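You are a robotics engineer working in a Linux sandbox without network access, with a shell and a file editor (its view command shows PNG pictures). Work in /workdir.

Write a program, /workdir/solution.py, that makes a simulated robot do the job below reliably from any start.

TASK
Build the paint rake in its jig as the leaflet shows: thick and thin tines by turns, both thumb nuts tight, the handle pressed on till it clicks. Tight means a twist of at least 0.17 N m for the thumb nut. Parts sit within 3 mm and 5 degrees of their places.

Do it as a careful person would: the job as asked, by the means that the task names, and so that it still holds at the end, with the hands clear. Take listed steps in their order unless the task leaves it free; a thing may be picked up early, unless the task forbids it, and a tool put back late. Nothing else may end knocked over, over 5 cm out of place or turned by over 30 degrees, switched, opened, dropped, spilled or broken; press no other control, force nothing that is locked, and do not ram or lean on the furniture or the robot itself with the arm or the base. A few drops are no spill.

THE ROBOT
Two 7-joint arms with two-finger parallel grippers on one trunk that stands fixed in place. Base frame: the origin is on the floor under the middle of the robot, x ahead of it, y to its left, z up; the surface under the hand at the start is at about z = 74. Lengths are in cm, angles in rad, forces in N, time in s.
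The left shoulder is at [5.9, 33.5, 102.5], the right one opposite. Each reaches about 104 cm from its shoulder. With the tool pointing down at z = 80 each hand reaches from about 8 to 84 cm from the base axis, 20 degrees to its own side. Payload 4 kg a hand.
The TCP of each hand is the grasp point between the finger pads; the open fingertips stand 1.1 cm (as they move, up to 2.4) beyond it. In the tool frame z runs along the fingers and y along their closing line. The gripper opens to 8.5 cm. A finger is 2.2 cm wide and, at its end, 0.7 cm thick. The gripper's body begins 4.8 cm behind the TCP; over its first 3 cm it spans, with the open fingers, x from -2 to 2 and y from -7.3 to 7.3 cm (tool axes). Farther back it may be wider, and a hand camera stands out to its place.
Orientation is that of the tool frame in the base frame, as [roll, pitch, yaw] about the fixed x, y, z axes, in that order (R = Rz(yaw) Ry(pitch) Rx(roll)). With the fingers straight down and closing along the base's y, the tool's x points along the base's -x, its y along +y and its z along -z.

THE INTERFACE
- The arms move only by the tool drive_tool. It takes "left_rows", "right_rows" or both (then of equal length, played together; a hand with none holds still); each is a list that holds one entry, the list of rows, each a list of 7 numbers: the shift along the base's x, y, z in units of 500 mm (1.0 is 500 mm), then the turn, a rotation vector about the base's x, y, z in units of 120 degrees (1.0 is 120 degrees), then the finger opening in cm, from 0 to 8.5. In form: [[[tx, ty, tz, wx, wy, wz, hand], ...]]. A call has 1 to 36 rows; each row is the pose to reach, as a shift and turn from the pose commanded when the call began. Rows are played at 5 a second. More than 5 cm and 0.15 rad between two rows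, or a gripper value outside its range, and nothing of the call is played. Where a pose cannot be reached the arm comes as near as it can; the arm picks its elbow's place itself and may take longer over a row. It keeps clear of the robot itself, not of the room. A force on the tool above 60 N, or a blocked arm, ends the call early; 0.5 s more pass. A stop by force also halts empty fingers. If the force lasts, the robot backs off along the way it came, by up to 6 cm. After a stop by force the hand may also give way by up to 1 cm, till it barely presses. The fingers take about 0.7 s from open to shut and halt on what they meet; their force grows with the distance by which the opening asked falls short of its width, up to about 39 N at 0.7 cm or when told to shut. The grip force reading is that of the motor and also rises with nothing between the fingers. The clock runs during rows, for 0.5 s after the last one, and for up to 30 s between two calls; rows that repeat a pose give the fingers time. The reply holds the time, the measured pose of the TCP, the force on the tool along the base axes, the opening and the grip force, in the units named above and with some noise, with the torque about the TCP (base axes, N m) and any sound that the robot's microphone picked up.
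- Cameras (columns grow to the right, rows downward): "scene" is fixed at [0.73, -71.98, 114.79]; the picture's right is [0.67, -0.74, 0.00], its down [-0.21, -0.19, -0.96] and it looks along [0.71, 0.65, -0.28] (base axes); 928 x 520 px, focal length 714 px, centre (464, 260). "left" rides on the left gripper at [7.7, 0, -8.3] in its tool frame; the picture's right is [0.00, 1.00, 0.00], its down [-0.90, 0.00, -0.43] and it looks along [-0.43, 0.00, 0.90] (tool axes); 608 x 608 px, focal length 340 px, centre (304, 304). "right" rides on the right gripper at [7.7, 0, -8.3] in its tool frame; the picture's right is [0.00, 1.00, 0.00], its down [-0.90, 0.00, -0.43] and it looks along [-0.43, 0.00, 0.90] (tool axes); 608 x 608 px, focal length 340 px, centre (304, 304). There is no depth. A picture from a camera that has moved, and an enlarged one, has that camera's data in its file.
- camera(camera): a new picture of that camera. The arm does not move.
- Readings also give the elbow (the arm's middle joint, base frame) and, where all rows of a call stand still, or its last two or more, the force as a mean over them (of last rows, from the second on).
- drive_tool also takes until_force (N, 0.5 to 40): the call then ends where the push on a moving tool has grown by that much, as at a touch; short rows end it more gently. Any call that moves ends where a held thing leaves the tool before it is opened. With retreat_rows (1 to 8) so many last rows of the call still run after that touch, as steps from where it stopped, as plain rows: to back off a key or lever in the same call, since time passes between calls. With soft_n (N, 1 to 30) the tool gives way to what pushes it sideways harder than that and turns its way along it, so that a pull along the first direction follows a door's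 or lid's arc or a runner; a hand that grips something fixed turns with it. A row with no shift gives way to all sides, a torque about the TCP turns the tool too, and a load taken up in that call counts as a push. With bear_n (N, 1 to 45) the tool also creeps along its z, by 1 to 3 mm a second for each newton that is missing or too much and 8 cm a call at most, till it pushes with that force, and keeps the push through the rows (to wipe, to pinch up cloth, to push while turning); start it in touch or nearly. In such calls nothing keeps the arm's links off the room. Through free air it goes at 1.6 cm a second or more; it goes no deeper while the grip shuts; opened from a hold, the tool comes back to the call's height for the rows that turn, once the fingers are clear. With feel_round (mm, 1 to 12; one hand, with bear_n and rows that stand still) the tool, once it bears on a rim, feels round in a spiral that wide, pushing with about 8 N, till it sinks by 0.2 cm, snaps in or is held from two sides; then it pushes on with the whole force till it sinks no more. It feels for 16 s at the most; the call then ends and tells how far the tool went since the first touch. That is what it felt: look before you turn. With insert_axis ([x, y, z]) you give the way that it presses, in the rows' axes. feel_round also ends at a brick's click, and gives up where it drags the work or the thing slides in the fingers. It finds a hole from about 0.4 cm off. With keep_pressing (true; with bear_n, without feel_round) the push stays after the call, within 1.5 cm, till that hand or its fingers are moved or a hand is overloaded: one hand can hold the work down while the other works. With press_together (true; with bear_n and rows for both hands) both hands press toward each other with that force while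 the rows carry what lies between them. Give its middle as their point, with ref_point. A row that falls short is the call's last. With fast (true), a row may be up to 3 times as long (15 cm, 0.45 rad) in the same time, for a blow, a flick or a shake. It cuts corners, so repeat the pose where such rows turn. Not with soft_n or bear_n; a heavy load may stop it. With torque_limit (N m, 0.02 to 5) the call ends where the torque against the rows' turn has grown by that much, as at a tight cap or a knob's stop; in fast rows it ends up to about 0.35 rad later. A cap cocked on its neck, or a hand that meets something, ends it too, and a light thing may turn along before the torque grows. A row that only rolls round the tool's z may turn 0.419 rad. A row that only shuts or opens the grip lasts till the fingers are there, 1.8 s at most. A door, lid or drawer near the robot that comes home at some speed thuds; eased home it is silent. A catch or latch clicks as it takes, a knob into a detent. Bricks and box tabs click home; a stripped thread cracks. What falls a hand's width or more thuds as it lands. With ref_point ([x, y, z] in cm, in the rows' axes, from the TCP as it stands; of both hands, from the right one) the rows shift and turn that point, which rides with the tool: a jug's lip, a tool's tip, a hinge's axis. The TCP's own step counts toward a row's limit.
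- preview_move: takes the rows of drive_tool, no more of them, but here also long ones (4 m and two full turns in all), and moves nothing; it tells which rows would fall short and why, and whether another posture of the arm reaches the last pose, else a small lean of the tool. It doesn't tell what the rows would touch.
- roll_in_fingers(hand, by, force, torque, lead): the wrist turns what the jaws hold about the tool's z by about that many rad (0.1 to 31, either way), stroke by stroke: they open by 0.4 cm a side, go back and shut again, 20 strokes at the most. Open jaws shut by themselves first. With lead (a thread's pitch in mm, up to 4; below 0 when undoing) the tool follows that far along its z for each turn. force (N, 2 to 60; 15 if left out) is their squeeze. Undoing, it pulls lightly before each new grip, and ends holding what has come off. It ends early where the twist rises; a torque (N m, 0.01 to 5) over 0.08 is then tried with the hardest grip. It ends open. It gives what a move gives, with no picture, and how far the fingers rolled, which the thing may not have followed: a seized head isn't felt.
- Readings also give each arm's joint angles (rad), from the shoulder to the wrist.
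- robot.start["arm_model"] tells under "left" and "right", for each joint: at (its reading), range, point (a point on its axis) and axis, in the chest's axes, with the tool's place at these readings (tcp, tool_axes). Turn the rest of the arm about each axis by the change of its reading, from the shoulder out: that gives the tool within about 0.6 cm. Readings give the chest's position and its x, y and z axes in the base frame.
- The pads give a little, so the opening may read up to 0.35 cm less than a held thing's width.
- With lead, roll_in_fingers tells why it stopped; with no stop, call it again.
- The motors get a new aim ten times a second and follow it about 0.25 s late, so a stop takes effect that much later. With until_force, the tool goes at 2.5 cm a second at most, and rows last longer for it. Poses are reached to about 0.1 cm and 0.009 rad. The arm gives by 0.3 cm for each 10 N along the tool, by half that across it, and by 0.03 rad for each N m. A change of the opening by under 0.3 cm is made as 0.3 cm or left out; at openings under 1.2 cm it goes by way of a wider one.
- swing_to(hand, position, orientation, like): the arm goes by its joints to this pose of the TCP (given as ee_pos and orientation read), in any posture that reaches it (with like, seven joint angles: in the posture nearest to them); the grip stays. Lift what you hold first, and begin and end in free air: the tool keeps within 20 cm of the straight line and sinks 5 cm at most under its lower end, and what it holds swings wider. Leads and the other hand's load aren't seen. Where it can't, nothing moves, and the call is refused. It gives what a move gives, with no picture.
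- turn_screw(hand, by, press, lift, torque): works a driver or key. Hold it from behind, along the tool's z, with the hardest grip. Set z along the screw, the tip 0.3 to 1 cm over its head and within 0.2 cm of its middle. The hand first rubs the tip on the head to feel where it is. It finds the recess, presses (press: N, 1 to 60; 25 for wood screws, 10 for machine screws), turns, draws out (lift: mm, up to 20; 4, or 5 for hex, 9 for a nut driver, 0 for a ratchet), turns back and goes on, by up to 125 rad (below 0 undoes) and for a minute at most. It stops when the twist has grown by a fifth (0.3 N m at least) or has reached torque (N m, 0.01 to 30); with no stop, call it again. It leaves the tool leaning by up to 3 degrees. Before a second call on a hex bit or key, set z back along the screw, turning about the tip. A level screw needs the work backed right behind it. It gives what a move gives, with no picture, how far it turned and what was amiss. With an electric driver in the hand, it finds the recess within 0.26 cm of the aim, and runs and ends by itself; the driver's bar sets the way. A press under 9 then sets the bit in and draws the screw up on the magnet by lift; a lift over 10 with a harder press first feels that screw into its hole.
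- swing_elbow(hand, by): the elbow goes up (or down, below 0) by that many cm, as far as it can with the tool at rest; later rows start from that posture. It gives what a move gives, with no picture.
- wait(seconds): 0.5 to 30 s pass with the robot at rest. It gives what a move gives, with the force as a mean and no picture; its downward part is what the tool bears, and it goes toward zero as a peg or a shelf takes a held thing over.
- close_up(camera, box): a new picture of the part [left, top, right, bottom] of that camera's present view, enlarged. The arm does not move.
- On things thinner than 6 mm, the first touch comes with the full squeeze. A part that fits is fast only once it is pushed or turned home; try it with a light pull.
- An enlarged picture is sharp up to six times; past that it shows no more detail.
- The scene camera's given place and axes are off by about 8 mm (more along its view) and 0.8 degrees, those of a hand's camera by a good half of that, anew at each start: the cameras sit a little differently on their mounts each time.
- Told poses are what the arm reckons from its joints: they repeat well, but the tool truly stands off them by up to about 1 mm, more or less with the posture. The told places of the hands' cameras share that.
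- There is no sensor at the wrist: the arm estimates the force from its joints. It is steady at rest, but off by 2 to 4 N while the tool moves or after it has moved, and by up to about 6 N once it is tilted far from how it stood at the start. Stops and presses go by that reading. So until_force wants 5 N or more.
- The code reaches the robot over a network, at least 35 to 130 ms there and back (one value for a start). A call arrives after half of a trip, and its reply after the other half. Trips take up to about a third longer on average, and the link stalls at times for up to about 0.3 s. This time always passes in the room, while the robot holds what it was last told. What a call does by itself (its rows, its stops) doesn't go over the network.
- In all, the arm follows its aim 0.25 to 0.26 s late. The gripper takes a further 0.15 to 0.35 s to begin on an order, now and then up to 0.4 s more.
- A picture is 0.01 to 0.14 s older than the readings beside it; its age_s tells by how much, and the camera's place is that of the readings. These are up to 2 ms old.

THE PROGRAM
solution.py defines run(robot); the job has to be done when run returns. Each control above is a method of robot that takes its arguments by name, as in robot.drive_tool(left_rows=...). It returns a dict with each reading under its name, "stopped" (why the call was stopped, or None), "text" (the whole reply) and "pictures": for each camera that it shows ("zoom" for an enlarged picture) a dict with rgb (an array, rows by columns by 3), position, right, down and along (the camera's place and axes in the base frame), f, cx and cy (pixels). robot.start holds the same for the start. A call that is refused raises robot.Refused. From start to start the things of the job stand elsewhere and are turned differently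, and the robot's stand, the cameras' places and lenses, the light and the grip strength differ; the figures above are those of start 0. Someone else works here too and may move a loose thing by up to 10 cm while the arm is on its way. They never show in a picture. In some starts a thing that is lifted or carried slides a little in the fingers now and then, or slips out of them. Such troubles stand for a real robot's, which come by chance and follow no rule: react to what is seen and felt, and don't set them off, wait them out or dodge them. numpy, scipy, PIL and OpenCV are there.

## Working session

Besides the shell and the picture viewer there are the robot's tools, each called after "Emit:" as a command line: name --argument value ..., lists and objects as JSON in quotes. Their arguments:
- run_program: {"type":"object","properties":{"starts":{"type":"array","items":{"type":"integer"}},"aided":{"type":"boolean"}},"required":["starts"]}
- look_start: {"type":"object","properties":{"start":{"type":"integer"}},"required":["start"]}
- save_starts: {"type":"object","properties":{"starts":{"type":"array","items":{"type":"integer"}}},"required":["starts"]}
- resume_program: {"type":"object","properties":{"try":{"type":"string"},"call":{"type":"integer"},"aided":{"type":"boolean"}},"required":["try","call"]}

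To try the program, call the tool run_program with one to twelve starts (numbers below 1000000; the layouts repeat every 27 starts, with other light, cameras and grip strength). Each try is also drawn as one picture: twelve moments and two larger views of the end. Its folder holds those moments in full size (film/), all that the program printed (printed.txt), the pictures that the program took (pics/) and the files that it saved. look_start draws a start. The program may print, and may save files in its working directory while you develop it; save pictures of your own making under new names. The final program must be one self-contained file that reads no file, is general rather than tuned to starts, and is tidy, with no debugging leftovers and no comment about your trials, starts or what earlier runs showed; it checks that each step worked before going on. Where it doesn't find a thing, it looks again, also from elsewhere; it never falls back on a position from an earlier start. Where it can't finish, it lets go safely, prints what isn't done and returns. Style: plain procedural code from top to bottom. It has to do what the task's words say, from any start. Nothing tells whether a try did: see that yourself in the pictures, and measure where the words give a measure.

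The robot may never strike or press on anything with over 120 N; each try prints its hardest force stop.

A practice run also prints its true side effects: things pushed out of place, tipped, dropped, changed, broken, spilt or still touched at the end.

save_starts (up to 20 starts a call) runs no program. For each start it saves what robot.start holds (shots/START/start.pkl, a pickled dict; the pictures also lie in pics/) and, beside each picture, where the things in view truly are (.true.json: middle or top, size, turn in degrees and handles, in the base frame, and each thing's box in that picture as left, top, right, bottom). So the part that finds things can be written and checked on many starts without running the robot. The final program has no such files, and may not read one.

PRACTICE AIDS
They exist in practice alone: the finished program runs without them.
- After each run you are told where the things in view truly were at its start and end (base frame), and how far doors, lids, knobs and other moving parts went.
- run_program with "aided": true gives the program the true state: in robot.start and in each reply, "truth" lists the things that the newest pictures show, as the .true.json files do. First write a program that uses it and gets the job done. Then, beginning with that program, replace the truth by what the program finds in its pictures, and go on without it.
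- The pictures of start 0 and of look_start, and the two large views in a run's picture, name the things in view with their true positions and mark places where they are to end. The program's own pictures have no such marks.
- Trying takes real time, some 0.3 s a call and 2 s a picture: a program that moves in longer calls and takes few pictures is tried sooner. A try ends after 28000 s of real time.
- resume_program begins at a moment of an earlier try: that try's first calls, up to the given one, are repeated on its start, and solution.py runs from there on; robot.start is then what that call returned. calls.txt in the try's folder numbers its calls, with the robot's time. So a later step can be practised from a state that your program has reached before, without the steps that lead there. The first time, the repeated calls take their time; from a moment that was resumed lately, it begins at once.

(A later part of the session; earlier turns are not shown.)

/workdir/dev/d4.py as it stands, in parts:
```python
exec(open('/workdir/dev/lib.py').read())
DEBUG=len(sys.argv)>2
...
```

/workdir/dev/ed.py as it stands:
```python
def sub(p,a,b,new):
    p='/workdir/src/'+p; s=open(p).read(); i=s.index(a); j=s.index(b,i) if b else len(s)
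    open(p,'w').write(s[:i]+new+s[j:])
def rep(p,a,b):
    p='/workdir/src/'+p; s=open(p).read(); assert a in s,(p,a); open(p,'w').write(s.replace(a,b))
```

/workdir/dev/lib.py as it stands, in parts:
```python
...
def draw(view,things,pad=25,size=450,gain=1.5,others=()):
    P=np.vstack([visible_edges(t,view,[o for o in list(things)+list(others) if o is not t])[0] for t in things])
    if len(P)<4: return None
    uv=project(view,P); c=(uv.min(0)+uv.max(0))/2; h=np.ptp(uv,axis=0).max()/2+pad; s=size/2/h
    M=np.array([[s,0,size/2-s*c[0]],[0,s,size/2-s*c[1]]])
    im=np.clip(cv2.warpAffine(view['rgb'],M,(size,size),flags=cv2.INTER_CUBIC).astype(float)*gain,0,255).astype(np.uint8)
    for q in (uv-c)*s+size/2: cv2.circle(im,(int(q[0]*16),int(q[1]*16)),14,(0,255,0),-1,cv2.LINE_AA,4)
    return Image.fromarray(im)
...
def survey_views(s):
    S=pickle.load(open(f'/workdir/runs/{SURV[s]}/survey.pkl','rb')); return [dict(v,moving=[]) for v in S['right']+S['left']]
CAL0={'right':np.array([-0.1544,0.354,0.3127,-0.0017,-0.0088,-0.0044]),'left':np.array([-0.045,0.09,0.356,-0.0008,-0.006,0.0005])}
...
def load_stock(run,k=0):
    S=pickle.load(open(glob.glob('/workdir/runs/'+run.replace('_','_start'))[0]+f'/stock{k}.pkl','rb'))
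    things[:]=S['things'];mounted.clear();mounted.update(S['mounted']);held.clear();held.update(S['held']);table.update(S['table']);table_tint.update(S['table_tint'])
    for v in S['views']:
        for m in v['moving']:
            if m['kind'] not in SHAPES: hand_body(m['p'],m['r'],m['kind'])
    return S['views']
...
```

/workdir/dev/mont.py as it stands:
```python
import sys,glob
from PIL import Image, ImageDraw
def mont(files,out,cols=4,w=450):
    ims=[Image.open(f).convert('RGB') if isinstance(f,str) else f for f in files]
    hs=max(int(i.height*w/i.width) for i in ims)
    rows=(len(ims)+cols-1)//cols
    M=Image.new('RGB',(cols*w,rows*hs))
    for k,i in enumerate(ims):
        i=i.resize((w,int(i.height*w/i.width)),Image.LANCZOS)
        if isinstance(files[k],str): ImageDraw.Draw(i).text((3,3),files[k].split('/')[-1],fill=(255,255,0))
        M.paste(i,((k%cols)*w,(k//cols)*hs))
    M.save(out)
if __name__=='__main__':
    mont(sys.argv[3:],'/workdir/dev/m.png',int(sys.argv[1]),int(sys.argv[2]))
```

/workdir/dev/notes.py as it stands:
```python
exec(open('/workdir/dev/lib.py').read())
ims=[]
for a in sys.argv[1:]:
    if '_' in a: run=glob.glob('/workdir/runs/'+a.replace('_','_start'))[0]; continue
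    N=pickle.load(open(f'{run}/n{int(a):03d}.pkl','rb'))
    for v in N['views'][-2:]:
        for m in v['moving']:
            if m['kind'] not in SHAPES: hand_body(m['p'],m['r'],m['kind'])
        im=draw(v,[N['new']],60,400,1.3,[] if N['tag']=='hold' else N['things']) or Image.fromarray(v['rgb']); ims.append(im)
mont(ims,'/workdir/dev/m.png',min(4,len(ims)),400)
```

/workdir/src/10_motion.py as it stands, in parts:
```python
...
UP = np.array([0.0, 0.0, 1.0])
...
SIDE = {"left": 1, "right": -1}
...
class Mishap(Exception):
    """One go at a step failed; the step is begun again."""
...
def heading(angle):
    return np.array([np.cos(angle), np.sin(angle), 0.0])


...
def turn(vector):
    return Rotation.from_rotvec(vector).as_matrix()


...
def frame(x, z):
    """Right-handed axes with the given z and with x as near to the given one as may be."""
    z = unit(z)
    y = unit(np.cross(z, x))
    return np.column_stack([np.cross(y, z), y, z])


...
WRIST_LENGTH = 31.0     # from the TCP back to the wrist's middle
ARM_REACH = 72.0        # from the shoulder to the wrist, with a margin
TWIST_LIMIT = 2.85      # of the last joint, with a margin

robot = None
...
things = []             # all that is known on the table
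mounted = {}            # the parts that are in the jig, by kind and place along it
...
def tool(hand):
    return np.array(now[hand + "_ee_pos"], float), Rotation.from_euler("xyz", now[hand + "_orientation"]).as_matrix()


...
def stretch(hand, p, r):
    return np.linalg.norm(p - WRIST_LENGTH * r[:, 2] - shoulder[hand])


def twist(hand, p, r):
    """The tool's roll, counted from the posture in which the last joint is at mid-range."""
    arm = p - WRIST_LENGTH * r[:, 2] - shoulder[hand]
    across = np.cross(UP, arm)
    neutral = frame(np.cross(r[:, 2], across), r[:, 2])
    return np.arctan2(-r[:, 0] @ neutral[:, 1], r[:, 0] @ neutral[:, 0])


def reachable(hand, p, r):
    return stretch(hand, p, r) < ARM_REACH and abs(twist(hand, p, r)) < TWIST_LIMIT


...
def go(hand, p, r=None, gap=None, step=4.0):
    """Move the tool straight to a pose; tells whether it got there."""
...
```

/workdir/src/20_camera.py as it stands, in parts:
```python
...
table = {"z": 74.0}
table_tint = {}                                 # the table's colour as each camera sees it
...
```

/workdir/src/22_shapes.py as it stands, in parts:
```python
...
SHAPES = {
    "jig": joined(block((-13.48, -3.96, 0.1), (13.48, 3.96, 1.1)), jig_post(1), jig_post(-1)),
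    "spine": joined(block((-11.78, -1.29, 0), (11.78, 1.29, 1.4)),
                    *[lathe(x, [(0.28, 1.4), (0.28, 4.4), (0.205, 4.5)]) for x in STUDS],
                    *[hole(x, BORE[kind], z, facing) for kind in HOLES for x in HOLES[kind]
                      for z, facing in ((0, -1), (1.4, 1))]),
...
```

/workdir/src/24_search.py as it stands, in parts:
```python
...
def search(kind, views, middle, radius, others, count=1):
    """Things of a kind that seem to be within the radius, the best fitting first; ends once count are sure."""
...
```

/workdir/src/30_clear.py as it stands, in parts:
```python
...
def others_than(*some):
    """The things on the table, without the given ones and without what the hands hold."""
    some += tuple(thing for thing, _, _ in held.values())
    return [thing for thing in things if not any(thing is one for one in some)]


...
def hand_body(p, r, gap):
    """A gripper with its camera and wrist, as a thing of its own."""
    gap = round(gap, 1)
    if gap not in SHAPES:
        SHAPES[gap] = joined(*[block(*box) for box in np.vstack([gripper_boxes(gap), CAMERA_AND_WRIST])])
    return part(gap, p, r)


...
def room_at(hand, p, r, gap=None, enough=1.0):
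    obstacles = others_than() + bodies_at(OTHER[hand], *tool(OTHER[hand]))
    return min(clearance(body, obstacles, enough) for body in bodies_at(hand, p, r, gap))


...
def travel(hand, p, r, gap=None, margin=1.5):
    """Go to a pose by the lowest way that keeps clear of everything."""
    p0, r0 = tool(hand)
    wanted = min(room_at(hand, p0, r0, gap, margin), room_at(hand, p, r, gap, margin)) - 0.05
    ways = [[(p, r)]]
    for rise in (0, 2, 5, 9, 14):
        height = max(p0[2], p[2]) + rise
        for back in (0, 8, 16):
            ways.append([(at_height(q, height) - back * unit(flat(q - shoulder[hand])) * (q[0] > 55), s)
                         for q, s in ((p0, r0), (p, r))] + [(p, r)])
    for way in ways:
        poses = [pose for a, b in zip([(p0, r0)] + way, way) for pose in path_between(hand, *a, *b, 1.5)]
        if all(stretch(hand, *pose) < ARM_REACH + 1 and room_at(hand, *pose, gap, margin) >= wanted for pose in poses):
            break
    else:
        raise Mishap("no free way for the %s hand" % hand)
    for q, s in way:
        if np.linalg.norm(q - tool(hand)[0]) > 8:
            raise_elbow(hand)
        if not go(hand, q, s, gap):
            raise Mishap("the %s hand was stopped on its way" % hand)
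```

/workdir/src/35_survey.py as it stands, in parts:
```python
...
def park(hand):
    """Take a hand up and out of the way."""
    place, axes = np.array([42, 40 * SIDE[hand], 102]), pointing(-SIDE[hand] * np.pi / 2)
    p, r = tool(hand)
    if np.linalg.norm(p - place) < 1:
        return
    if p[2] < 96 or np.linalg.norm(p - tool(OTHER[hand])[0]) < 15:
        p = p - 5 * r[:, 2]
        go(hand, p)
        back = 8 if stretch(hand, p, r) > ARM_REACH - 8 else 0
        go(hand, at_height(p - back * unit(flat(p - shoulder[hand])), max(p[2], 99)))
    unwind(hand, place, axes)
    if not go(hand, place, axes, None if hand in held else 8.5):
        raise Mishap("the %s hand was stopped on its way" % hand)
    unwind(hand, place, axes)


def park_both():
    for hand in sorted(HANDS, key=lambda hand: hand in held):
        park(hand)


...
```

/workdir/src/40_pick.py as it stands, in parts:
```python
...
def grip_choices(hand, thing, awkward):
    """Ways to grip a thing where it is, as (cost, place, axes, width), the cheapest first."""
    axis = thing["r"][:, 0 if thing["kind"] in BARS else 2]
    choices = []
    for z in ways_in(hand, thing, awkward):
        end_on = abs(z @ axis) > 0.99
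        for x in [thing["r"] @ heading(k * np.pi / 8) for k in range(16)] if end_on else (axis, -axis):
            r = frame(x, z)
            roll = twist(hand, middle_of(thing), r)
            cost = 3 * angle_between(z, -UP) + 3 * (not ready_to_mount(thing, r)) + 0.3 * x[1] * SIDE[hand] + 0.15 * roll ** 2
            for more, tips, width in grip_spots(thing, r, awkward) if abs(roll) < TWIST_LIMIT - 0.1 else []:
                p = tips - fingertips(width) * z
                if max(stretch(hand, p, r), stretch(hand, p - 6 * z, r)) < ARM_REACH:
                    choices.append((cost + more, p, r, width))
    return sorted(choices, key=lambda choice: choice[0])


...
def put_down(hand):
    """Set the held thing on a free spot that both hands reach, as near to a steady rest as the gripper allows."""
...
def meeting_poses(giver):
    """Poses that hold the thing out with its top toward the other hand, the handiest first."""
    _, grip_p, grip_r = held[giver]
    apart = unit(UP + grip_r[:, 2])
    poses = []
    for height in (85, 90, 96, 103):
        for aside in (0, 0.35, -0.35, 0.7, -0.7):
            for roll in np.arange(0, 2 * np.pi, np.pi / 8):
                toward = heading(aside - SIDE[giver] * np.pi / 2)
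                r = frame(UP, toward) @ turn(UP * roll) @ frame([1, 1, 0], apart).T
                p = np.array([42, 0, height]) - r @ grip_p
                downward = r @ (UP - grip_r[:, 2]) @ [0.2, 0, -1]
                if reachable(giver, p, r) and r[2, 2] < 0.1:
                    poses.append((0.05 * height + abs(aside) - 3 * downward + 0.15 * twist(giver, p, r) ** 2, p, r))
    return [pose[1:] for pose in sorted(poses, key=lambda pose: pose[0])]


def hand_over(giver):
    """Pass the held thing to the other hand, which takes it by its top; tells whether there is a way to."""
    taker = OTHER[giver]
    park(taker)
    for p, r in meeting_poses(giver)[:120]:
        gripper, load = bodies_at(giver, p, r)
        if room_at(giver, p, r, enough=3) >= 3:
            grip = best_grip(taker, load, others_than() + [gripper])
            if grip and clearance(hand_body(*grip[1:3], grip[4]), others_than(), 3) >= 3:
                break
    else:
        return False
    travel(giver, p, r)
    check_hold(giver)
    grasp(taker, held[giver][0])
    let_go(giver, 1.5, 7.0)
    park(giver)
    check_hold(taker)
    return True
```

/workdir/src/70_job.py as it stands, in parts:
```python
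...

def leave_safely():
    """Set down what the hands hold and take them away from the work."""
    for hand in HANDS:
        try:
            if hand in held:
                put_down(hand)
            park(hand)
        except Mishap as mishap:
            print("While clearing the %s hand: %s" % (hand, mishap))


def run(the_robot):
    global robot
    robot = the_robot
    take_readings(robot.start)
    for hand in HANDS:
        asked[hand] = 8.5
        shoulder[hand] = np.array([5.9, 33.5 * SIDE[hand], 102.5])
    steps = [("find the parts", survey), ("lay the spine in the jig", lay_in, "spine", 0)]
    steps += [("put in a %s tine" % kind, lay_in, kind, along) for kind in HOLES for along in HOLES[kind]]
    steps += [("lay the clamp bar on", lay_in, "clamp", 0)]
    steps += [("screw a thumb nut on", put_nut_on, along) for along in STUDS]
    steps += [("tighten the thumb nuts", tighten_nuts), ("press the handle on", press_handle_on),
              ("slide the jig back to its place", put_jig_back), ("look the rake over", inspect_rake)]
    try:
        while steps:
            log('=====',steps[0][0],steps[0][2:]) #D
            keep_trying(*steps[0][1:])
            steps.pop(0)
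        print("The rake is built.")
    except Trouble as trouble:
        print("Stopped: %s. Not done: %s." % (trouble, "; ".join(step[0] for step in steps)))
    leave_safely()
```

Emit:
run_program --starts '[40,43,44]'

```text
start 40: the program ran to its end; ended at 1367 s after 858 calls; force stops 0; side effects: rk nut1 is still touched; picture: runs/028_start40/film.png
truly, at the start (base frame, cm): rake jig middle [60.0, 10.4, 77.3], turned -95.0 degrees; rake spine middle [60.3, -19.2, 77.1], turned -92.0 degrees; thick tine middle [62.5, 31.4, 77.6], turned -90.0 degrees; thin tine middle [67.5, 44.6, 77.6], turned -90.0 degrees; thick tine middle [62.5, 44.6, 77.6], turned -90.0 degrees; thin tine middle [67.5, 35.8, 77.6], turned -90.0 degrees; thick tine middle [67.5, 40.2, 77.6], turned -90.0 degrees; thin tine middle [62.5, 35.8, 77.6], turned -90.0 degrees; thick tine middle [62.5, 40.2, 77.6], turned -90.0 degrees; clamp bar middle [66.1, -19.4, 76.1], turned -92.0 degrees; thumb nut middle [76.7, -7.5, 75.5], turned -138.0 degrees; thumb nut middle [73.9, -17.6, 75.5], turned -92.0 degrees; rake handle middle [77.5, -37.5, 75.4], turned 93.0 degrees; parts board middle [65.5, 38.0, 76.5], turned -90.0 degrees; parts board middle [67.8, -19.4, 74.4], turned -92.0 degrees
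truly, at the end (base frame, cm): rake jig middle [53.6, 5.0, 77.3], turned -93.0 degrees; rake spine middle [53.7, 4.9, 82.0], turned -93.0 degrees; clamp bar middle [53.7, 5.0, 83.4], turned -93.0 degrees; thumb nut middle [43.8, -21.0, 84.7], turned -54.0 degrees; thumb nut middle [53.1, -5.2, 83.9], turned 78.0 degrees; rake handle middle [77.5, -37.5, 75.4], turned 93.0 degrees; parts board middle [67.8, -19.4, 74.4], turned -92.0 degrees; parts board middle [65.4, 38.0, 76.5], turned -90.0 degrees; paint-stained t-shirt middle [71.0, 63.5, 79.4], its own corners (two of the hem, then the upper outer ends) [[73.1, 72.8, 74.2], [72.8, 69.2, 74.1], [63.2, 73.3, 76.1], [69.4, 73.0, 74.2]], the middle of its top edge [71.2, 58.6, 83.9], 12% lying open
drop thick [53. -2. 88.]
t213 ('thick', -7.2) the thick slipped out of the fingers
drop thin [57. 14. 90.]
t535 ('thin', -4.8) the thin slipped out of the fingers
drop thin [47. 27. 85.]
t737 ('thin', 4.8) the thin slipped out of the fingers
drop thin [41. 24. 84.]
t862 ('thin', 4.8) the thin slipped out of the fingers
t1243 (10.2,) the nut slipped out of the fingers
t1352 (10.2,) the right hand was stopped on its way
The right arm keeps its posture: a call was refused: it found no way there; nothing moved
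t1361 (10.2,) the right hand was stopped on its way
The right arm keeps its posture: a call was refused: it found no way there; nothing moved
t1362 (10.2,) the right hand was stopped on its way
The right arm keeps its posture: a call was refused: it found no way there; nothing moved
t1363 (10.2,) the right hand was stopped on its way
Stopped: dev stop. Not done: screw a thumb nut on; tighten the thumb nuts; press the handle on; slide the jig back to its place; look the rake over.
While clearing the right hand: the right hand was stopped on its way

start 43: the program ran to its end; ended at 1773 s after 991 calls; force stops 0; side effects: none; picture: runs/028_start43/film.png
truly, at the start (base frame, cm): rake jig middle [63.4, -8.0, 77.3], turned 159.0 degrees; rake spine middle [63.7, -34.6, 77.1], turned -81.0 degrees; thick tine middle [67.5, 21.4, 77.6], turned -90.0 degrees; thin tine middle [72.5, 34.6, 77.6], turned -90.0 degrees; thick tine middle [67.5, 34.6, 77.6], turned -90.0 degrees; thin tine middle [72.5, 25.8, 77.6], turned -90.0 degrees; thick tine middle [72.5, 30.2, 77.6], turned -90.0 degrees; thin tine middle [67.5, 25.8, 77.6], turned -90.0 degrees; thick tine middle [67.5, 30.2, 77.6], turned -90.0 degrees; clamp bar middle [69.5, -33.7, 76.1], turned -81.0 degrees; thumb nut middle [82.5, -17.3, 74.6], turned -179.0 degrees; thumb nut middle [76.9, -28.3, 75.5], turned -66.0 degrees; rake handle middle [77.4, -37.5, 76.3], turned -33.0 degrees
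truly, at the end (base frame, cm): rake jig middle [62.2, -7.6, 77.3], turned 159.0 degrees; rake spine middle [62.1, -7.5, 82.0], turned 159.0 degrees; thick tine middle [55.4, -4.9, 79.7], turned -69.0 degrees; thin tine middle [62.1, -7.5, 79.7], turned -67.0 degrees; thick tine middle [64.4, -8.4, 79.7], turned -67.0 degrees; thin tine middle [57.7, -5.8, 79.7], turned 0.0 degrees; thick tine middle [68.9, -10.1, 79.7], turned -64.0 degrees; thin tine middle [66.6, -9.3, 79.7], turned -61.0 degrees; thick tine middle [59.9, -6.7, 79.7], turned -74.0 degrees; clamp bar middle [62.1, -7.6, 83.4], turned 159.0 degrees; thumb nut middle [52.6, -3.9, 83.8], turned -173.0 degrees; thumb nut middle [71.6, -11.2, 83.8], turned 113.0 degrees; rake handle middle [62.1, -7.6, 87.1], turned 60.0 degrees; parts board middle [70.5, 28.0, 76.5], turned -90.0 degrees; parts board middle [71.2, -33.4, 74.4], turned -81.0 degrees; paint-stained t-shirt middle [76.0, 53.5, 79.4], its own corners (two of the hem, then the upper outer ends) [[78.1, 62.8, 74.2], [77.7, 59.2, 74.1], [68.2, 63.3, 76.1], [74.4, 63.0, 74.2]], the middle of its top edge [76.2, 48.6, 83.9], 12% lying open
drop thick [59.  5. 89.]
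t192 ('thick', -7.2) the thick slipped out of the fingers
drop thick [58.  6. 91.]
t282 ('thick', -7.2) the thick slipped out of the fingers
drop thin [62. 11. 89.]
t581 ('thin', -4.8) the thin slipped out of the fingers
t802 ('thin', 4.8) a thin tine is not found where a hand can grip it
drop thin [50. -3. 88.]
t952 ('thin', 4.8) the thin slipped out of the fingers
The rake is built.

start 44: the program ran to its end; ended at 1583 s after 942 calls; force stops 0; side effects: none; picture: runs/028_start44/film.png
truly, at the start (base frame, cm): rake jig middle [58.9, 1.1, 77.3], turned -19.0 degrees; rake spine middle [53.7, -26.5, 77.1], turned -89.0 degrees; thick tine middle [57.5, 26.4, 77.6], turned -90.0 degrees; thin tine middle [62.5, 39.6, 77.6], turned -90.0 degrees; thick tine middle [57.5, 39.6, 77.6], turned -90.0 degrees; thin tine middle [62.5, 30.8, 77.6], turned -90.0 degrees; thick tine middle [62.5, 35.2, 77.6], turned -90.0 degrees; thin tine middle [57.5, 30.8, 77.6], turned -90.0 degrees; thick tine middle [57.5, 35.2, 77.6], turned -90.0 degrees; clamp bar middle [59.5, -26.4, 76.1], turned -89.0 degrees; thumb nut middle [63.8, -17.9, 75.5], turned 39.0 degrees; thumb nut middle [67.1, -24.3, 75.5], turned -89.0 degrees; rake handle middle [71.6, -49.7, 75.4], turned -67.0 degrees; parts board middle [60.5, 33.0, 76.5], turned -90.0 degrees; parts board middle [61.2, -26.4, 74.4], turned -89.0 degrees; leaflet middle [87.6, -0.5, 87.3], turned -87.0 degrees
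truly, at the end (base frame, cm): rake jig middle [57.7, 1.5, 77.3], turned -19.0 degrees; rake spine middle [57.7, 1.6, 82.0], turned 161.0 degrees; thick tine middle [64.4, -0.8, 79.7], turned -64.0 degrees; thin tine middle [53.1, 3.1, 79.7], turned 32.0 degrees; thick tine middle [50.9, 3.9, 79.7], turned -62.0 degrees; thin tine middle [57.7, 1.6, 79.7], turned -96.0 degrees; thick tine middle [59.9, 0.8, 79.7], turned -71.0 degrees; thin tine middle [62.2, 0.0, 79.7], turned -46.0 degrees; clamp bar middle [57.6, 1.6, 83.4], turned 161.0 degrees; thumb nut middle [67.3, -1.8, 83.8], turned 6.0 degrees; thumb nut middle [48.0, 4.9, 83.8], turned 176.0 degrees; rake handle middle [57.6, 1.6, 87.1], turned 98.0 degrees; parts board middle [60.4, 33.0, 76.5], turned -90.0 degrees; parts board middle [61.2, -26.4, 74.4], turned -89.0 degrees; paint-stained t-shirt middle [66.0, 58.5, 79.4], its own corners (two of the hem, then the upper outer ends) [[68.1, 67.9, 74.2], [67.7, 64.2, 74.1], [58.2, 68.3, 76.1], [64.4, 68.0, 74.2]], the middle of its top edge [66.2, 53.6, 83.9], 12% lying open
drop thin [49.  4. 91.]
t307 ('thin', 0.0) the thin slipped out of the fingers
drop thin [53. 15. 90.]
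t413 ('thin', 0.0) the thin slipped out of the fingers
drop thin [43.  2. 91.]
t626 ('thin', 4.8) the thin slipped out of the fingers
drop thin [45.  5. 92.]
t763 ('thin', 4.8) the thin slipped out of the fingers
The rake is built.
```

```bash
cd /workdir; sed -n '/screw a thumb nut on (10.2/,$p' runs/028_start40/log.txt | grep -v 'stock ' | cut -c1-260 | head -50; tail -32 runs/028_start40/elbow.txt | cut -c1-170 | head -24
```

```text
===== screw a thumb nut on (10.2,)
t1230 look nut p [76.75 -7.44 74.96] d [0.01 0.04 0.11] rot [-1.94  1.3  -0.42] s0.82 n104 #100
t1232 look nut p [76.71 -7.42 75.02] d [-0.04  0.01  0.06] rot [-1.01  1.48  0.08] s0.85 n208 #101
  grasp right nut colour [np.float32(0.39)] cost 4.0 z [ 0.14  0.05 -0.99] tips [ 0.05 -0.    0.29] gap 4.1
  call drive_tool {'until_force': 10} t 1235.8 right [76.44 -7.58 77.59] F [-0.1  0.5 -0.5] op 4.08  []
t1241 hold nut p [76.66 -7.45 78.12] d [ 0.01 -0.04 -0.01] rot [ 0.33 -0.25  0.04] s0.84 n97 #102
  call drive_tool {} t 1243.1 right [ 61.33 -13.03  82.62] F [ 0.5 -0.5 -0.5] op 0.0 stopped in row 5 (right hand): the held thing left the tool; ['stopped in row 5 (right hand): the held thing left the tool; the commanded pose is now the measured one']
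MISHAP t1243 the nut slipped out of the fingers
  closer nut [ 61.72 -12.82  76.11] 4.2 5 [(array([ 61.1, -12.6,  76.1]), np.float64(0.85))]
t1339 look nut p [ 61.17 -12.58  76.09] d [0.02 0.04 0.03] rot [ 0.07 -0.01  0.08] s0.79 n88 #103
t1340 look nut p [ 61.19 -12.6   76.13] d [ 0.01 -0.01  0.04] rot [ 0.07  0.06 -0.08] s0.80 n179 #104
  grasp right nut colour [np.float32(0.9)] cost 3.5 z [-0. -0. -1.] tips [ 0.36 -0.4   0.58] gap 4.1
  call drive_tool {'until_force': 10} t 1344.3 right [ 61.73 -12.87  77.99] F [ 0.3  1.5 -1.1] op 4.04  []
t1348 hold nut p [ 61.15 -12.58  79.2 ] d [-0.03 -0.03 -0.02] rot [0.   0.08 0.  ] s0.70 n77 #105
t1348 hold nut p [ 61.05 -12.55  79.04] d [-0.13 -0.02  0.14] rot [-0.    4.09 -0.08] s0.81 n78 #106
  call drive_tool {} t 1352.0 right [ 44.28 -15.95  80.99] F [0.1 0.1 0.7] op 2.48  ['right hand out of reach, approached as far as the arm can: row 9 (row 9: joint 4 at its end (1 is at the shoulder); short by 1.1 cm and 0.087 rad)']
MISHAP t1352 the right hand was stopped on its way
  call drive_tool {} t 1356.2 right [ 42.12 -15.82  83.41] F [-0.6  0.9 -0.3] op 2.48  ['right hand out of reach, approached as far as the arm can: row 2 (row 2: joint 4 at its end (1 is at the shoulder); short by 1.7 cm and 0.0 rad)']
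  call drive_tool {} t 1361.1 right [ 41.79 -35.16 101.35] F [0.1 1.3 0.3] op 2.48  ['right hand out of reach, approached as far as the arm can: row 14 (row 14: joint 6, 7 at its end (1 is at the shoulder); short by 0.6 cm and 0.035 rad)']
MISHAP t1361 the right hand was stopped on its way
  call drive_tool {} t 1361.9 right [ 41.67 -35.11 101.36] F [-0.6  0.9  0.4] op 2.48  ['right hand out of reach, approached as far as the arm can: row 1 (row 1: joint 6, 7 at its end (1 is at the shoulder); short by 1.2 cm and 0.087 rad)']
MISHAP t1362 the right hand was stopped on its way
  call drive_tool {} t 1362.8 right [ 41.66 -35.21 101.34] F [-0.4  1.1  0.2] op 2.48  ['right hand out of reach, approached as far as the arm can: row 1 (row 1: joint 6, 7 at its end (1 is at the shoulder); short by 1.2 cm and 0.087 rad)']
MISHAP t1363 the right hand was stopped on its way
  call swing_elbow {'hand': 'right', 'by': 27.009555731085452} t 1363.8 right [ 41.66 -35.21 101.35] F [-0.4  1.   0.2] op 2.48  ['right hand out of reach, approached as far as the arm can: row 1']
  call drive_tool {} t 1366.7 right [ 42.76 -21.03  86.15] F [-0.6  0.  -0.6] op 2.48  ['right hand out of reach, approached as far as the arm can: row 11 (row 11: joint 4 at its end (1 is at the shoulder); short by 1.5 cm and 0.087 rad)']
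drive 1291 left [49. 17. 97.] z [ 0.3 -0.2 -0.9] elbow [ 14.  27. 143.] sw -7 tw 2.25 [ 0.7  0.2  0.5  2.  -0.3  0.7 -1.9]
drive 1294 left [51. 23. 96.] z [ 0.1  0.4 -0.9] elbow [ 21.  20. 140.] sw -10 tw 1.03 [ 0.7  0.5  0.4  1.6  0.3  1.1 -1.1]
drive 1297 left [47. 14. 95.] z [-0.2 -0.  -1. ] elbow [ 28.  26. 138.] sw 2 tw -0.01 [ 0.3  0.6 -0.   1.4 -0.1  1.4  0. ]
drive 1301 left [53. 19. 98.] z [ 0.3  0.2 -0.9] elbow [ 20.  29. 142.] sw 6 tw -1.43 [ 0.3  0.4 -0.2  1.8  0.6  0.9  1. ]
drive 1303 left [ 42.  40. 102.] z [ 0. -0. -1.] elbow [ 13.  36. 144.] sw 2 tw -1.76 [-0.3  0.2 -0.1  1.8  0.   1.2  1.8]
drive 1320 right [ 58. -14.  91.] z [-0. -0. -1.] elbow [ 30. -22. 135.] sw -7 tw -0.00 [ 0.5  0.7  0.2  1.3 -0.1  1.2  0.1]
drive 1322 right [ 62. -22.  90.] z [-0.1  0.4 -0.9] elbow [ 37. -35. 130.] sw 5 tw 0.98 [-0.   0.8 -0.1  1.1 -0.3  1.3  1. ]
drive 1325 right [ 53. -16.  89.] z [ 0.4  0.1 -0.9] elbow [ 21. -26. 141.] sw -4 tw 0.01 [ 0.5  0.4  0.2  2.  -0.3  0.3  0.3]
drive 1327 right [56. -5. 94.] z [ 0.1 -0.4 -0.9] elbow [ 24.  -5. 129.] sw -31 tw -1.00 [ 1.   0.9  0.7  1.  -0.1  1.4 -0.7]
drive 1329 right [ 61. -13.  92.] z [-0.2 -0.1 -1. ] elbow [ 36. -18. 127.] sw -17 tw 0.04 [ 0.5  0.9  0.4  0.8 -0.3  1.6  0.2]
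drive 1330 right [ 62. -13.  97.] z [-0.2 -0.1 -1. ] elbow [ 37. -19. 127.] sw -17 tw 0.04 [ 0.4  0.9  0.4  0.6 -0.3  1.8  0.2]
drive 1332 right [ 54. -16.  99.] z [-0.2 -0.1 -1. ] elbow [ 30. -20. 135.] sw -16 tw 0.04 [ 0.5  0.7  0.4  1.1 -0.2  1.6  0.2]
drive 1334 right [ 42. -40. 102.] z [ 0. -0. -1.] elbow [ 13. -33. 144.] sw -3 tw 1.75 [ 0.   0.2  0.3  1.8 -0.   1.2  1.8]
drive 1339 right [ 62. -13.  85.] z [-0.  0. -1.] elbow [ 33. -15. 129.] sw -23 tw -0.70 [ 0.6  0.9  0.5  1.2 -0.5  1.2 -0.4]
drive 1340 right [ 62. -13.  81.] z [ 0.  0. -1.] elbow [ 34. -14. 127.] sw -23 tw -0.70 [ 0.6  0.9  0.5  1.3 -0.5  1.1 -0.4]
drive 1341 right [ 62. -13.  81.] z [-0. -0. -1.] elbow [ 34. -14. 127.] sw -23 tw -0.69 [ 0.6  0.9  0.5  1.3 -0.5  1.1 -0.4]
drive 1342 right [ 62. -13.  80.] z [ 0.  0. -1.] elbow [ 34. -14. 127.] sw -24 tw -0.70 [ 0.6  0.9  0.5  1.3 -0.5  1.1 -0.4]
drive 1343 right [ 62. -13.  80.] z [ 0.  0. -1.] elbow [ 35. -14. 127.] sw -24 tw -0.70 [ 0.6  1.   0.5  1.3 -0.5  1.1 -0.4]
drive 1344 right [ 62. -13.  78.] z [ 0.  0. -1.] elbow [ 35. -14. 126.] sw -24 tw -0.70 [ 0.6  1.   0.5  1.3 -0.5  1.  -0.3]
drive 1345 right [ 62. -13.  78.] z [ 0.  0. -1.] elbow [ 35. -14. 126.] sw -24 tw -0.70 [ 0.6  1.   0.5  1.3 -0.5  1.  -0.3]
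drive 1346 right [ 62. -13.  78.] z [ 0.  0. -1.] elbow [ 35. -14. 126.] sw -24 tw -0.70 [ 0.6  1.   0.5  1.3 -0.5  1.  -0.3]
drive 1347 right [ 62. -13.  78.] z [ 0.  0. -1.] elbow [ 35. -14. 126.] sw -24 tw -0.70 [ 0.6  1.   0.5  1.3 -0.5  1.  -0.3]
drive 1348 right [ 62. -13.  81.] z [ 0.  0. -1.] elbow [ 34. -14. 127.] sw -24 tw -0.70 [ 0.6  0.9  0.5  1.3 -0.5  1.1 -0.4]
drive 1349 right [ 54. -16.  81.] z [ 0.  0. -1.] elbow [ 30. -15. 132.] sw -20 tw -0.70 [ 0.7  0.8  0.5  1.6 -0.5  0.9 -0.3]
```

```bash
cd /workdir; tail -9 runs/028_start40/elbow.txt | cut -c1-170; python3 - <<'EOF'
import pickle,numpy as np
S=pickle.load(open('shots/0/start.pkl','rb'))
np.set_printoptions(precision=2,suppress=True)
m=S['arm_model']['right']
for j in (m['joints'] if 'joints' in m else m): print(j)
EOF
cat runs/02[78]_*/elbow.txt | python3 -c "
import sys,re,numpy as np
J=np.array([[float(x) for x in re.findall(r'\[([^\]]*)\]',l)[-1].split()] for l in sys.stdin])
print(np.percentile(J,[0,0.5,50,99.5,100],axis=0))"
python3 dev/notes.py 028_40 103 104 106
```

```text
drive 1349 right [ 54. -16.  81.] z [ 0.  0. -1.] elbow [ 30. -15. 132.] sw -20 tw -0.70 [ 0.7  0.8  0.5  1.6 -0.5  0.9 -0.3]
drive 1352 right [ 44. -16.  81.] z [ 0.7 -0.  -0.7] elbow [ 24. -14. 135.] sw -1 tw -0.67 [ 0.8  0.7  0.1  2.5 -0.7 -0.8 -0.1]
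drive 1356 right [ 42. -16.  83.] z [ 0.7 -0.  -0.7] elbow [ 47. -33. 113.] sw 79 tw -0.74 [ 0.   1.3 -1.5  2.5 -1.2 -2.   0.6]
drive 1358 right [ 41. -16.  99.] z [ 0.7 -0.  -0.7] elbow [ 36. -42. 131.] sw 65 tw -0.78 [-0.2  0.8 -1.9  2.3 -1.7 -1.7  0.9]
drive 1361 right [ 42. -35. 101.] z [ 0.1 -0.  -1. ] elbow [ 33. -62. 116.] sw 109 tw 1.30 [-0.8  1.2 -2.3  1.9 -2.  -2.1  3.1]
drive 1362 right [ 42. -35. 101.] z [ 0.1 -0.  -1. ] elbow [ 33. -62. 116.] sw 110 tw 1.30 [-0.8  1.2 -2.3  1.9 -2.  -2.1  3.1]
drive 1363 right [ 42. -35. 101.] z [ 0.1 -0.  -1. ] elbow [ 33. -62. 116.] sw 110 tw 1.31 [-0.8  1.2 -2.3  1.9 -2.  -2.1  3.1]
swing 1364 right [ 42. -35. 101.] z [ 0.1 -0.  -1. ] elbow [ 33. -62. 116.] sw 110 tw 1.31 [-0.8  1.2 -2.3  1.9 -2.  -2.1  3.1]
drive 1367 right [ 43. -21.  86.] z [ 0.6  0.  -0.8] elbow [ 39. -45. 125.] sw 65 tw -0.16 [-0.3  1.  -1.5  2.5 -1.3 -1.5  1.2]
at
range
point
axis
slides
tcp
tool_axes
[[-1.   0.1 -2.3  0.4 -2.3 -2.1 -3. ]
 [-0.9  0.2 -1.3  0.6 -1.8  0.  -2.8]
 [ 0.4  0.8 -0.1  1.3  0.1  1.1  0.2]
 [ 1.2  1.2  1.   2.4  0.7  1.6  2.6]
 [ 1.7  1.3  1.5  2.5  0.9  1.8  3.1]]
```

View /workdir/dev/m.png

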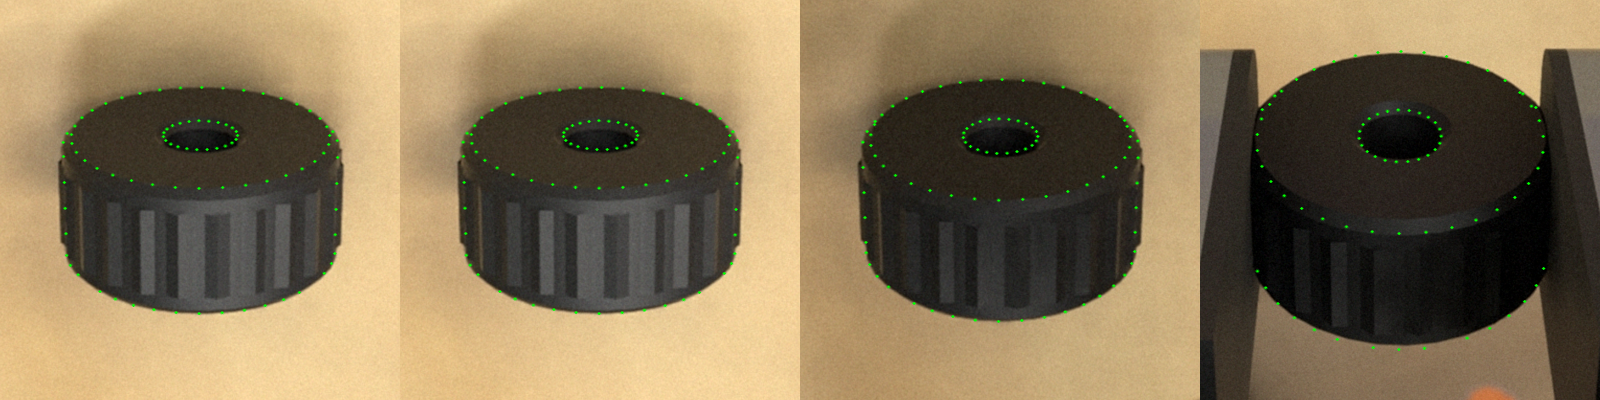

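```bash
cd /workdir; python3 - <<'EOF'
import pickle,numpy as np
S=pickle.load(open('shots/0/start.pkl','rb'))
np.set_printoptions(precision=2,suppress=True)
m=S['arm_model']['right']
print(np.array(m['range']).T); P=np.array(m['point']); print(P, np.linalg.norm(P[3]-P[1]),np.linalg.norm(P[5]-P[3]),np.linalg.norm(np.array(m['tcp'])-P[5]))
EOF
cat runs/02[78]_*/elbow.txt | awk '{print}' | python3 -c "
import sys,re,numpy as np
for l in sys.stdin:
    j=[float(x) for x in re.findall(r'\[([^\]]*)\]',l)[-1].split()]
    if j[5]<0.15 or j[3]>2.35: print(l.strip()[:150])
" | awk 'NR%4==0' | head -24; grep -h 'out of reach' runs/02[78]_start{39,41,42,43,44}/log.txt | cut -c1-250 | head
```

```text
[[-3.05 -2.2  -3.05  0.03 -3.05 -2.04 -3.05]
 [ 3.05  2.2   3.05  2.53  3.05  2.04  3.05]]
[[  6.   -33.   -12.84]
 [  5.72 -33.46   0.  ]
 [ 15.08 -40.06  17.65]
 [ 24.47 -45.67  35.63]
 [ 40.06 -32.02  33.26]
 [ 48.13 -25.3   31.89]
 [ 48.13 -25.28  15.15]] 42.07307333675542 31.44391992102766 30.95000807754337
drive 589 right [ 42. -16.  81.] z [ 0.3  0.  -1. ] elbow [ 21. -19. 139.] sw -8 tw -0.54 [ 0.8  0.5  0.3  2.3 -0.1  0.1 -0.4]
drive 995 left [39.  6. 91.] z [ 0.3 -0.6 -0.7] elbow [ 20.  34. 142.] sw 9 tw -0.71 [-0.   0.3 -0.4  2.5 -2.2  0.4  3. ]
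drive 1000 left [39.  4. 90.] z [ 0.3 -0.6 -0.7] elbow [ 21.  29. 142.] sw 4 tw -0.67 [ 0.3  0.4 -0.1  2.5 -2.2  0.6  3. ]
drive 620 right [ 39. -16.  77.] z [ 0.5 -0.  -0.9] elbow [ 18.  -7. 134.] sw -21 tw -0.69 [ 1.2  0.7  0.6  2.5  0.1 -0.4 -0.9]
drive 1061 left [41.  4. 91.] z [ 0.2 -0.6 -0.8] elbow [ 26.  41. 139.] sw 27 tw -0.57 [-0.3  0.5 -1.   2.2 -0.4  0.1  1. ]
drive 825 left [46. 25. 87.] z [ 0.4 -0.1 -0.9] elbow [ 19.  33. 142.] sw 4 tw -0.00 [ 0.1  0.3 -0.2  2.3  0.4  0.1 -0.4]
drive 1352 right [ 44. -16.  81.] z [ 0.7 -0.  -0.7] elbow [ 24. -14. 135.] sw -1 tw -0.67 [ 0.8  0.7  0.1  2.5 -0.7 -0.8 -0.1]
drive 1362 right [ 42. -35. 101.] z [ 0.1 -0.  -1. ] elbow [ 33. -62. 116.] sw 110 tw 1.30 [-0.8  1.2 -2.3  1.9 -2.  -2.1  3.1]
drive 461 left [42.  3. 90.] z [ 0.1 -0.7 -0.7] elbow [ 31.  46. 133.] sw 40 tw -1.21 [-0.5  0.8 -1.1  2.2  0.4  0.1  1. ]
drive 689 right [34. -7. 88.] z [ 0.3  0.3 -0.9] elbow [ 13. -25. 143.] sw -2 tw 0.00 [ 0.9  0.2  0.1  2.4 -0.4  0.1  0.4]
drive 1686 right [42. -0. 92.] z [ 0.1  0.7 -0.7] elbow [ 31. -45. 134.] sw 39 tw 1.13 [-0.4  0.7 -1.1  2.2 -0.2  0.1  1.5]
drive 605 left [42.  3. 91.] z [ 0.2 -0.7 -0.6] elbow [ 33.  50. 130.] sw 46 tw -1.26 [-0.5  0.9 -1.2  2.2 -0.5 -0.   1.9]
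drive 615 right [42. -2. 92.] z [ 0.2  0.7 -0.7] elbow [ 31. -48. 132.] sw 44 tw 0.64 [-0.5  0.8 -1.2  2.2 -1.2 -0.   2. ]
drive 1503 right [42. -0. 87.] z [ 0.1  0.7 -0.7] elbow [ 36. -44. 130.] sw 41 tw 1.12 [-0.3  0.9 -1.   2.2  0.  -0.   1.3]
  call swing_elbow {'hand': 'right', 'by': 7.09468128374731} t 622.6 right [41.7  -2.01 91.83] F [-0.3  0.3  2.3] op 1.24  ['right hand out of reach, approached as far as the arm can: row 1']
```

```bash
cd /workdir; python3 - <<'EOF'
exec(open('/workdir/dev/ed.py').read())
rep('10_motion.py','''ARM_REACH = 72.0        # from the shoulder to the wrist, with a margin
''','''ARM_REACH = 72.0        # from the shoulder to the wrist, with a margin
ARM_FOLD = 29.0         # the same with the elbow bent as far as it goes
''')
rep('10_motion.py','return stretch(hand, p, r) < ARM_REACH and abs','return ARM_FOLD < stretch(hand, p, r) < ARM_REACH and abs')
rep('30_clear.py','''        if all(stretch(hand, *pose) < ARM_REACH + 1 and room_at(hand, *pose, gap, margin) >= wanted for pose in poses):''','''        if all(ARM_FOLD - 4 < stretch(hand, *pose) < ARM_REACH + 1 and room_at(hand, *pose, gap, margin) >= wanted
               for pose in poses):''')
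rep('40_pick.py','''                if max(stretch(hand, p, r), stretch(hand, p - 6 * z, r)) < ARM_REACH:''','''                if all(ARM_FOLD < stretch(hand, q, r) < ARM_REACH for q in (p, p - 7 * z)):''')
rep('40_pick.py','''                    poses.append((0.05 * height + abs(aside) - 3 * downward + 0.15 * twist(giver, p, r) ** 2, p, r))''','''                    cramped = 0.1 * max(38 - stretch(giver, p, r), 0) + 0.15 * twist(giver, p, r) ** 2
                    poses.append((0.05 * height + abs(aside) - 3 * downward + cramped, p, r))''')
sub('40_pick.py','    for height in (85, 90, 96, 103):','    return [pose[1:]','''    for ahead, height, aside, roll in product((42, 48), (85, 90, 96, 103), (0, 0.35, -0.35, 0.7, -0.7), range(16)):
        r = frame(UP, heading(aside - SIDE[giver] * np.pi / 2)) @ turn(UP * roll * np.pi / 8) @ frame([1, 1, 0], apart).T
        p = np.array([ahead, 0, height]) - r @ grip_p
        downward = r @ (UP - grip_r[:, 2]) @ [0.2, 0, -1]
        if r[2, 2] < 0.1 and reachable(giver, p, r):
            cramped = 0.1 * max(38 - stretch(giver, p, r), 0) + 0.15 * twist(giver, p, r) ** 2
            poses.append((0.05 * height + abs(aside) - 3 * downward + cramped, p, r))
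''')
rep('40_pick.py','meeting_poses(giver)[:120]','meeting_poses(giver)[:200]')
rep('35_survey.py','''    if not go(hand, place, axes, None if hand in held else 8.5):
        raise Mishap("the %s hand was stopped on its way" % hand)
''','''    go(hand, place, axes, None if hand in held else 8.5)
    if np.linalg.norm(tool(hand)[0] - place) > 10:
        raise Mishap("the %s hand was stopped on its way" % hand)
''')
sub('70_job.py','def leave_safely(','def run(','''def leave_safely():
    """Set down what a hand holds and take both hands away from the work."""
    for _ in range(3):
        try:
            park_both()
            if held:
                put_down(*held)
            return park_both()
        except Mishap as mishap:
            print("While clearing the hands: %s." % mishap)


''')
EOF
grep -h 'grasp' runs/028_start4[034]/log.txt | sed 's/np.float32//g' | awk '{print $3,$5,$6}' | sort | awk '{printf "%s; ",$0}' | cut -c1-1800; echo; sed -n '/MISHAP t581/,/MISHAP t952/p' runs/028_start43/log.txt | grep 'closer\|MISHAP\|stock thin\|====\|grasp' | cut -c1-200
```

```text
clamp [(0.89)] cost; clamp [(0.89)] cost; clamp [(0.89)] cost; handle [(0.71)] cost; handle [(0.73)] cost; handle [(0.88)] cost; handle [(0.9)] cost; nut [(0.39)] cost; nut [(0.71)] cost; nut [(0.87)] cost; nut [(0.87)] cost; nut [(0.87)] cost; nut [(0.88)] cost; nut [(0.9)] cost; nut [(0.9)] cost; spine [(0.73)] cost; spine [(0.78)] cost; spine [(0.79)] cost; thick [(0.88), (0.0)]; thick [(0.91), (0.0)]; thick [(0.92), (0.0)]; thick [(0.92), (0.0)]; thick [(0.93), (0.0)]; thick [(0.93), (0.0)]; thick [(0.93), (0.0)]; thick [(0.93), (0.0)]; thick [(0.93), (0.0)]; thick [(0.93), (0.0)]; thick [(0.93), (0.0)]; thick [(0.93), (0.0)]; thick [(0.94), (0.0)]; thick [(0.94), (0.0)]; thick [(0.94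), (0.0)]; thick [(0.94), (0.0)]; thick [(0.94), (0.0)]; thick [(0.94), (0.0)]; thick [(0.94), (0.0)]; thin [(0.4), (0.0)]; thin [(0.66), (0.0)]; thin [(0.8), (0.0)]; thin [(0.81), (0.0)]; thin [(0.81), (0.0)]; thin [(0.85), (0.0)]; thin [(0.86), (0.0)]; thin [(0.87), (0.0)]; thin [(0.88), (0.0)]; thin [(0.88), (0.0)]; thin [(0.89), (0.0)]; thin [(0.89), (0.0)]; thin [(0.91), (0.0)]; thin [(0.91), (0.0)]; thin [(0.91), (0.0)]; thin [(0.91), (0.0)]; thin [(0.92), (0.0)]; thin [(0.92), (0.0)]; thin [(0.94), (0.0)]; thin [(0.94), (0.0)]; thin [(0.94), (0.0)]; thin [(0.94), (0.0)]; thin [(0.94), (0.0)]; thin [(0.94), (0.0)]; 

MISHAP t581 the thin slipped out of the fingers
  closer thin [63.43 10.03 74.38] 5.3 5 [(array([64.2, 11.3, 74.5]), np.float64(0.58)), (array([64.2, 11.3, 74.5]), np.float64(0.58))]
  closer thin [41.22 -0.22 74.95] 5.3 5 [(array([45.8, -3.3, 82. ]), np.float64(0.46))]
  closer thin [ 76.19 -55.22  74.58] 5.3 5 []
  closer thin [62.15 11.05 76.01] 14.3 5 [(array([63.8, 11.4, 74.6]), np.float64(0.55)), (array([64.4, 11.1, 74.9]), np.float64(0.52))]
  stock thin [67.53 25.79 79.07] [-0.03 -0.02  1.  ] yaw-7 s0.77
  stock thin [72.51 34.57 79.09] [-0.01 -0.01  1.  ] yaw-2 s0.73
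  grasp left thin colour [np.float32(0.91), np.float32(0.0)] cost 0.2 z [-0. -0. -1.] tips [ 0.   -0.    0.18] gap 2.8
===== put in a thin tine ('thin', 0.0)
  grasp left thin colour [np.float32(0.91), np.float32(0.0)] cost 0.2 z [-0. -0. -1.] tips [-0.01 -0.01  0.12] gap 2.8
===== put in a thin tine ('thin', 4.8)
MISHAP t802 a thin tine is not found where a hand can grip it
  closer thin [63.43 10.01 74.41] 5.3 5 [(array([64.1, 11.4, 74.6]), np.float64(0.65)), (array([64.3, 11.2, 74.5]), np.float64(0.59))]
  stock thin [58.4  -6.33 81.16] [-0. -0.  1.] yaw158 s0.77
  stock thin [53.84 -4.54 81.14] [-0.01 -0.    1.  ] yaw159 s0.78
  stock thin [64.07 11.37 74.57] [0.42 0.9  0.15] yaw-134 s0.65
  grasp left thin colour [np.float32(0.66), np.float32(0.0)] cost 3.8 z [-0. -0. -1.] tips [-0.17  0.07 -1.55] gap 2.0
  grasp right thin colour [np.float32(0.94), np.float32(0.0)] cost 2.4 z [ 0.13  0.66 -0.74] tips [-0.01  0.    0.18] gap 2.8
MISHAP t952 the thin slipped out of the fingers
```

```bash
cd /workdir; ls runs/028_start43/close*; cat > dev/c3.py <<'EOF'
exec(open('/workdir/dev/lib.py').read())
DEBUG=1
run,k,kind,target,radius=sys.argv[1],int(sys.argv[2]),sys.argv[3],np.array(eval(sys.argv[4])),float(sys.argv[5])
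S=pickle.load(open(glob.glob('/workdir/runs/'+run.replace('_','_start'))[0]+f'/close{k}.pkl','rb'))
things[:]=S['things'];mounted.update(S['mounted']);table.update(S['table']);table_tint.update(S['table_tint']);views=S['views']
for v in views:
    for m in v['moving']:
        if m['kind'] not in SHAPES: hand_body(m['p'],m['r'],m['kind'])
F=search(kind,views,target,radius,others_than())
ims=[(draw(v,[F[0]],60,320,1.3,others_than()) if F else None) or Image.fromarray(v['rgb']) for v in views]
mont(ims,'/workdir/dev/m.png',5,320)
EOF
grep -c closer runs/028_start43/log.txt; grep -n closer runs/028_start43/log.txt | cut -c1-80
```

```text
runs/028_start43/close10.pkl
runs/028_start43/close3.pkl
runs/028_start43/close5.pkl
runs/028_start43/close6.pkl
runs/028_start43/close7.pkl
runs/028_start43/close8.pkl
6
87:  closer nut [ 77.   -28.35  75.49] 4.2 5 [(array([ 77. , -28.3,  74.9]), np.
178:  closer thin [63.43 10.03 74.38] 5.3 5 [(array([64.2, 11.3, 74.5]), np.floa
179:  closer thin [41.22 -0.22 74.95] 5.3 5 [(array([45.8, -3.3, 82. ]), np.floa
181:  closer thin [ 76.19 -55.22  74.58] 5.3 5 []
182:  closer thin [62.15 11.05 76.01] 14.3 5 [(array([63.8, 11.4, 74.6]), np.flo
225:  closer thin [63.43 10.01 74.41] 5.3 5 [(array([64.1, 11.4, 74.6]), np.floa
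```

```bash
cd /workdir; python3 dev/c3.py 028_43 5 thin "[63.43,10.03,74.38]" 5.3
```

```text
    thin [63.43 10.03 74.51] 1.12 [0.57 0.37 0.55 0.34 0.   0.  ] 0.6 0.73 [63.54  9.96 74.34]
    thin [63.68  9.78 76.71] 1.12 [0.52 0.   0.38 0.   0.37 0.4 ] 0.58 0.72 [63.54  9.96 74.34]
    thin [64.43  8.28 74.51] 2.4 [0.   0.   0.26 0.   0.   0.18] 0.28 0.12 [65.25  8.01 74.74]
    thin [64.18 13.28 76.71] 1.6 [0.   0.   0.   0.   0.   0.29] 0.38 0.76 [65.3  13.51 74.76]
    thin [65.68 10.78 75.51] 2.56 [0.27 0.   0.31 0.   0.28 0.18] 0.29 0.5 [66.26 10.72 74.23]
    thin [63.18 12.53 75.51] 2.56 [0.18 0.27 0.18 0.23 0.17 0.32] 0.32 0.79 [62.85 12.69 74.95]
```

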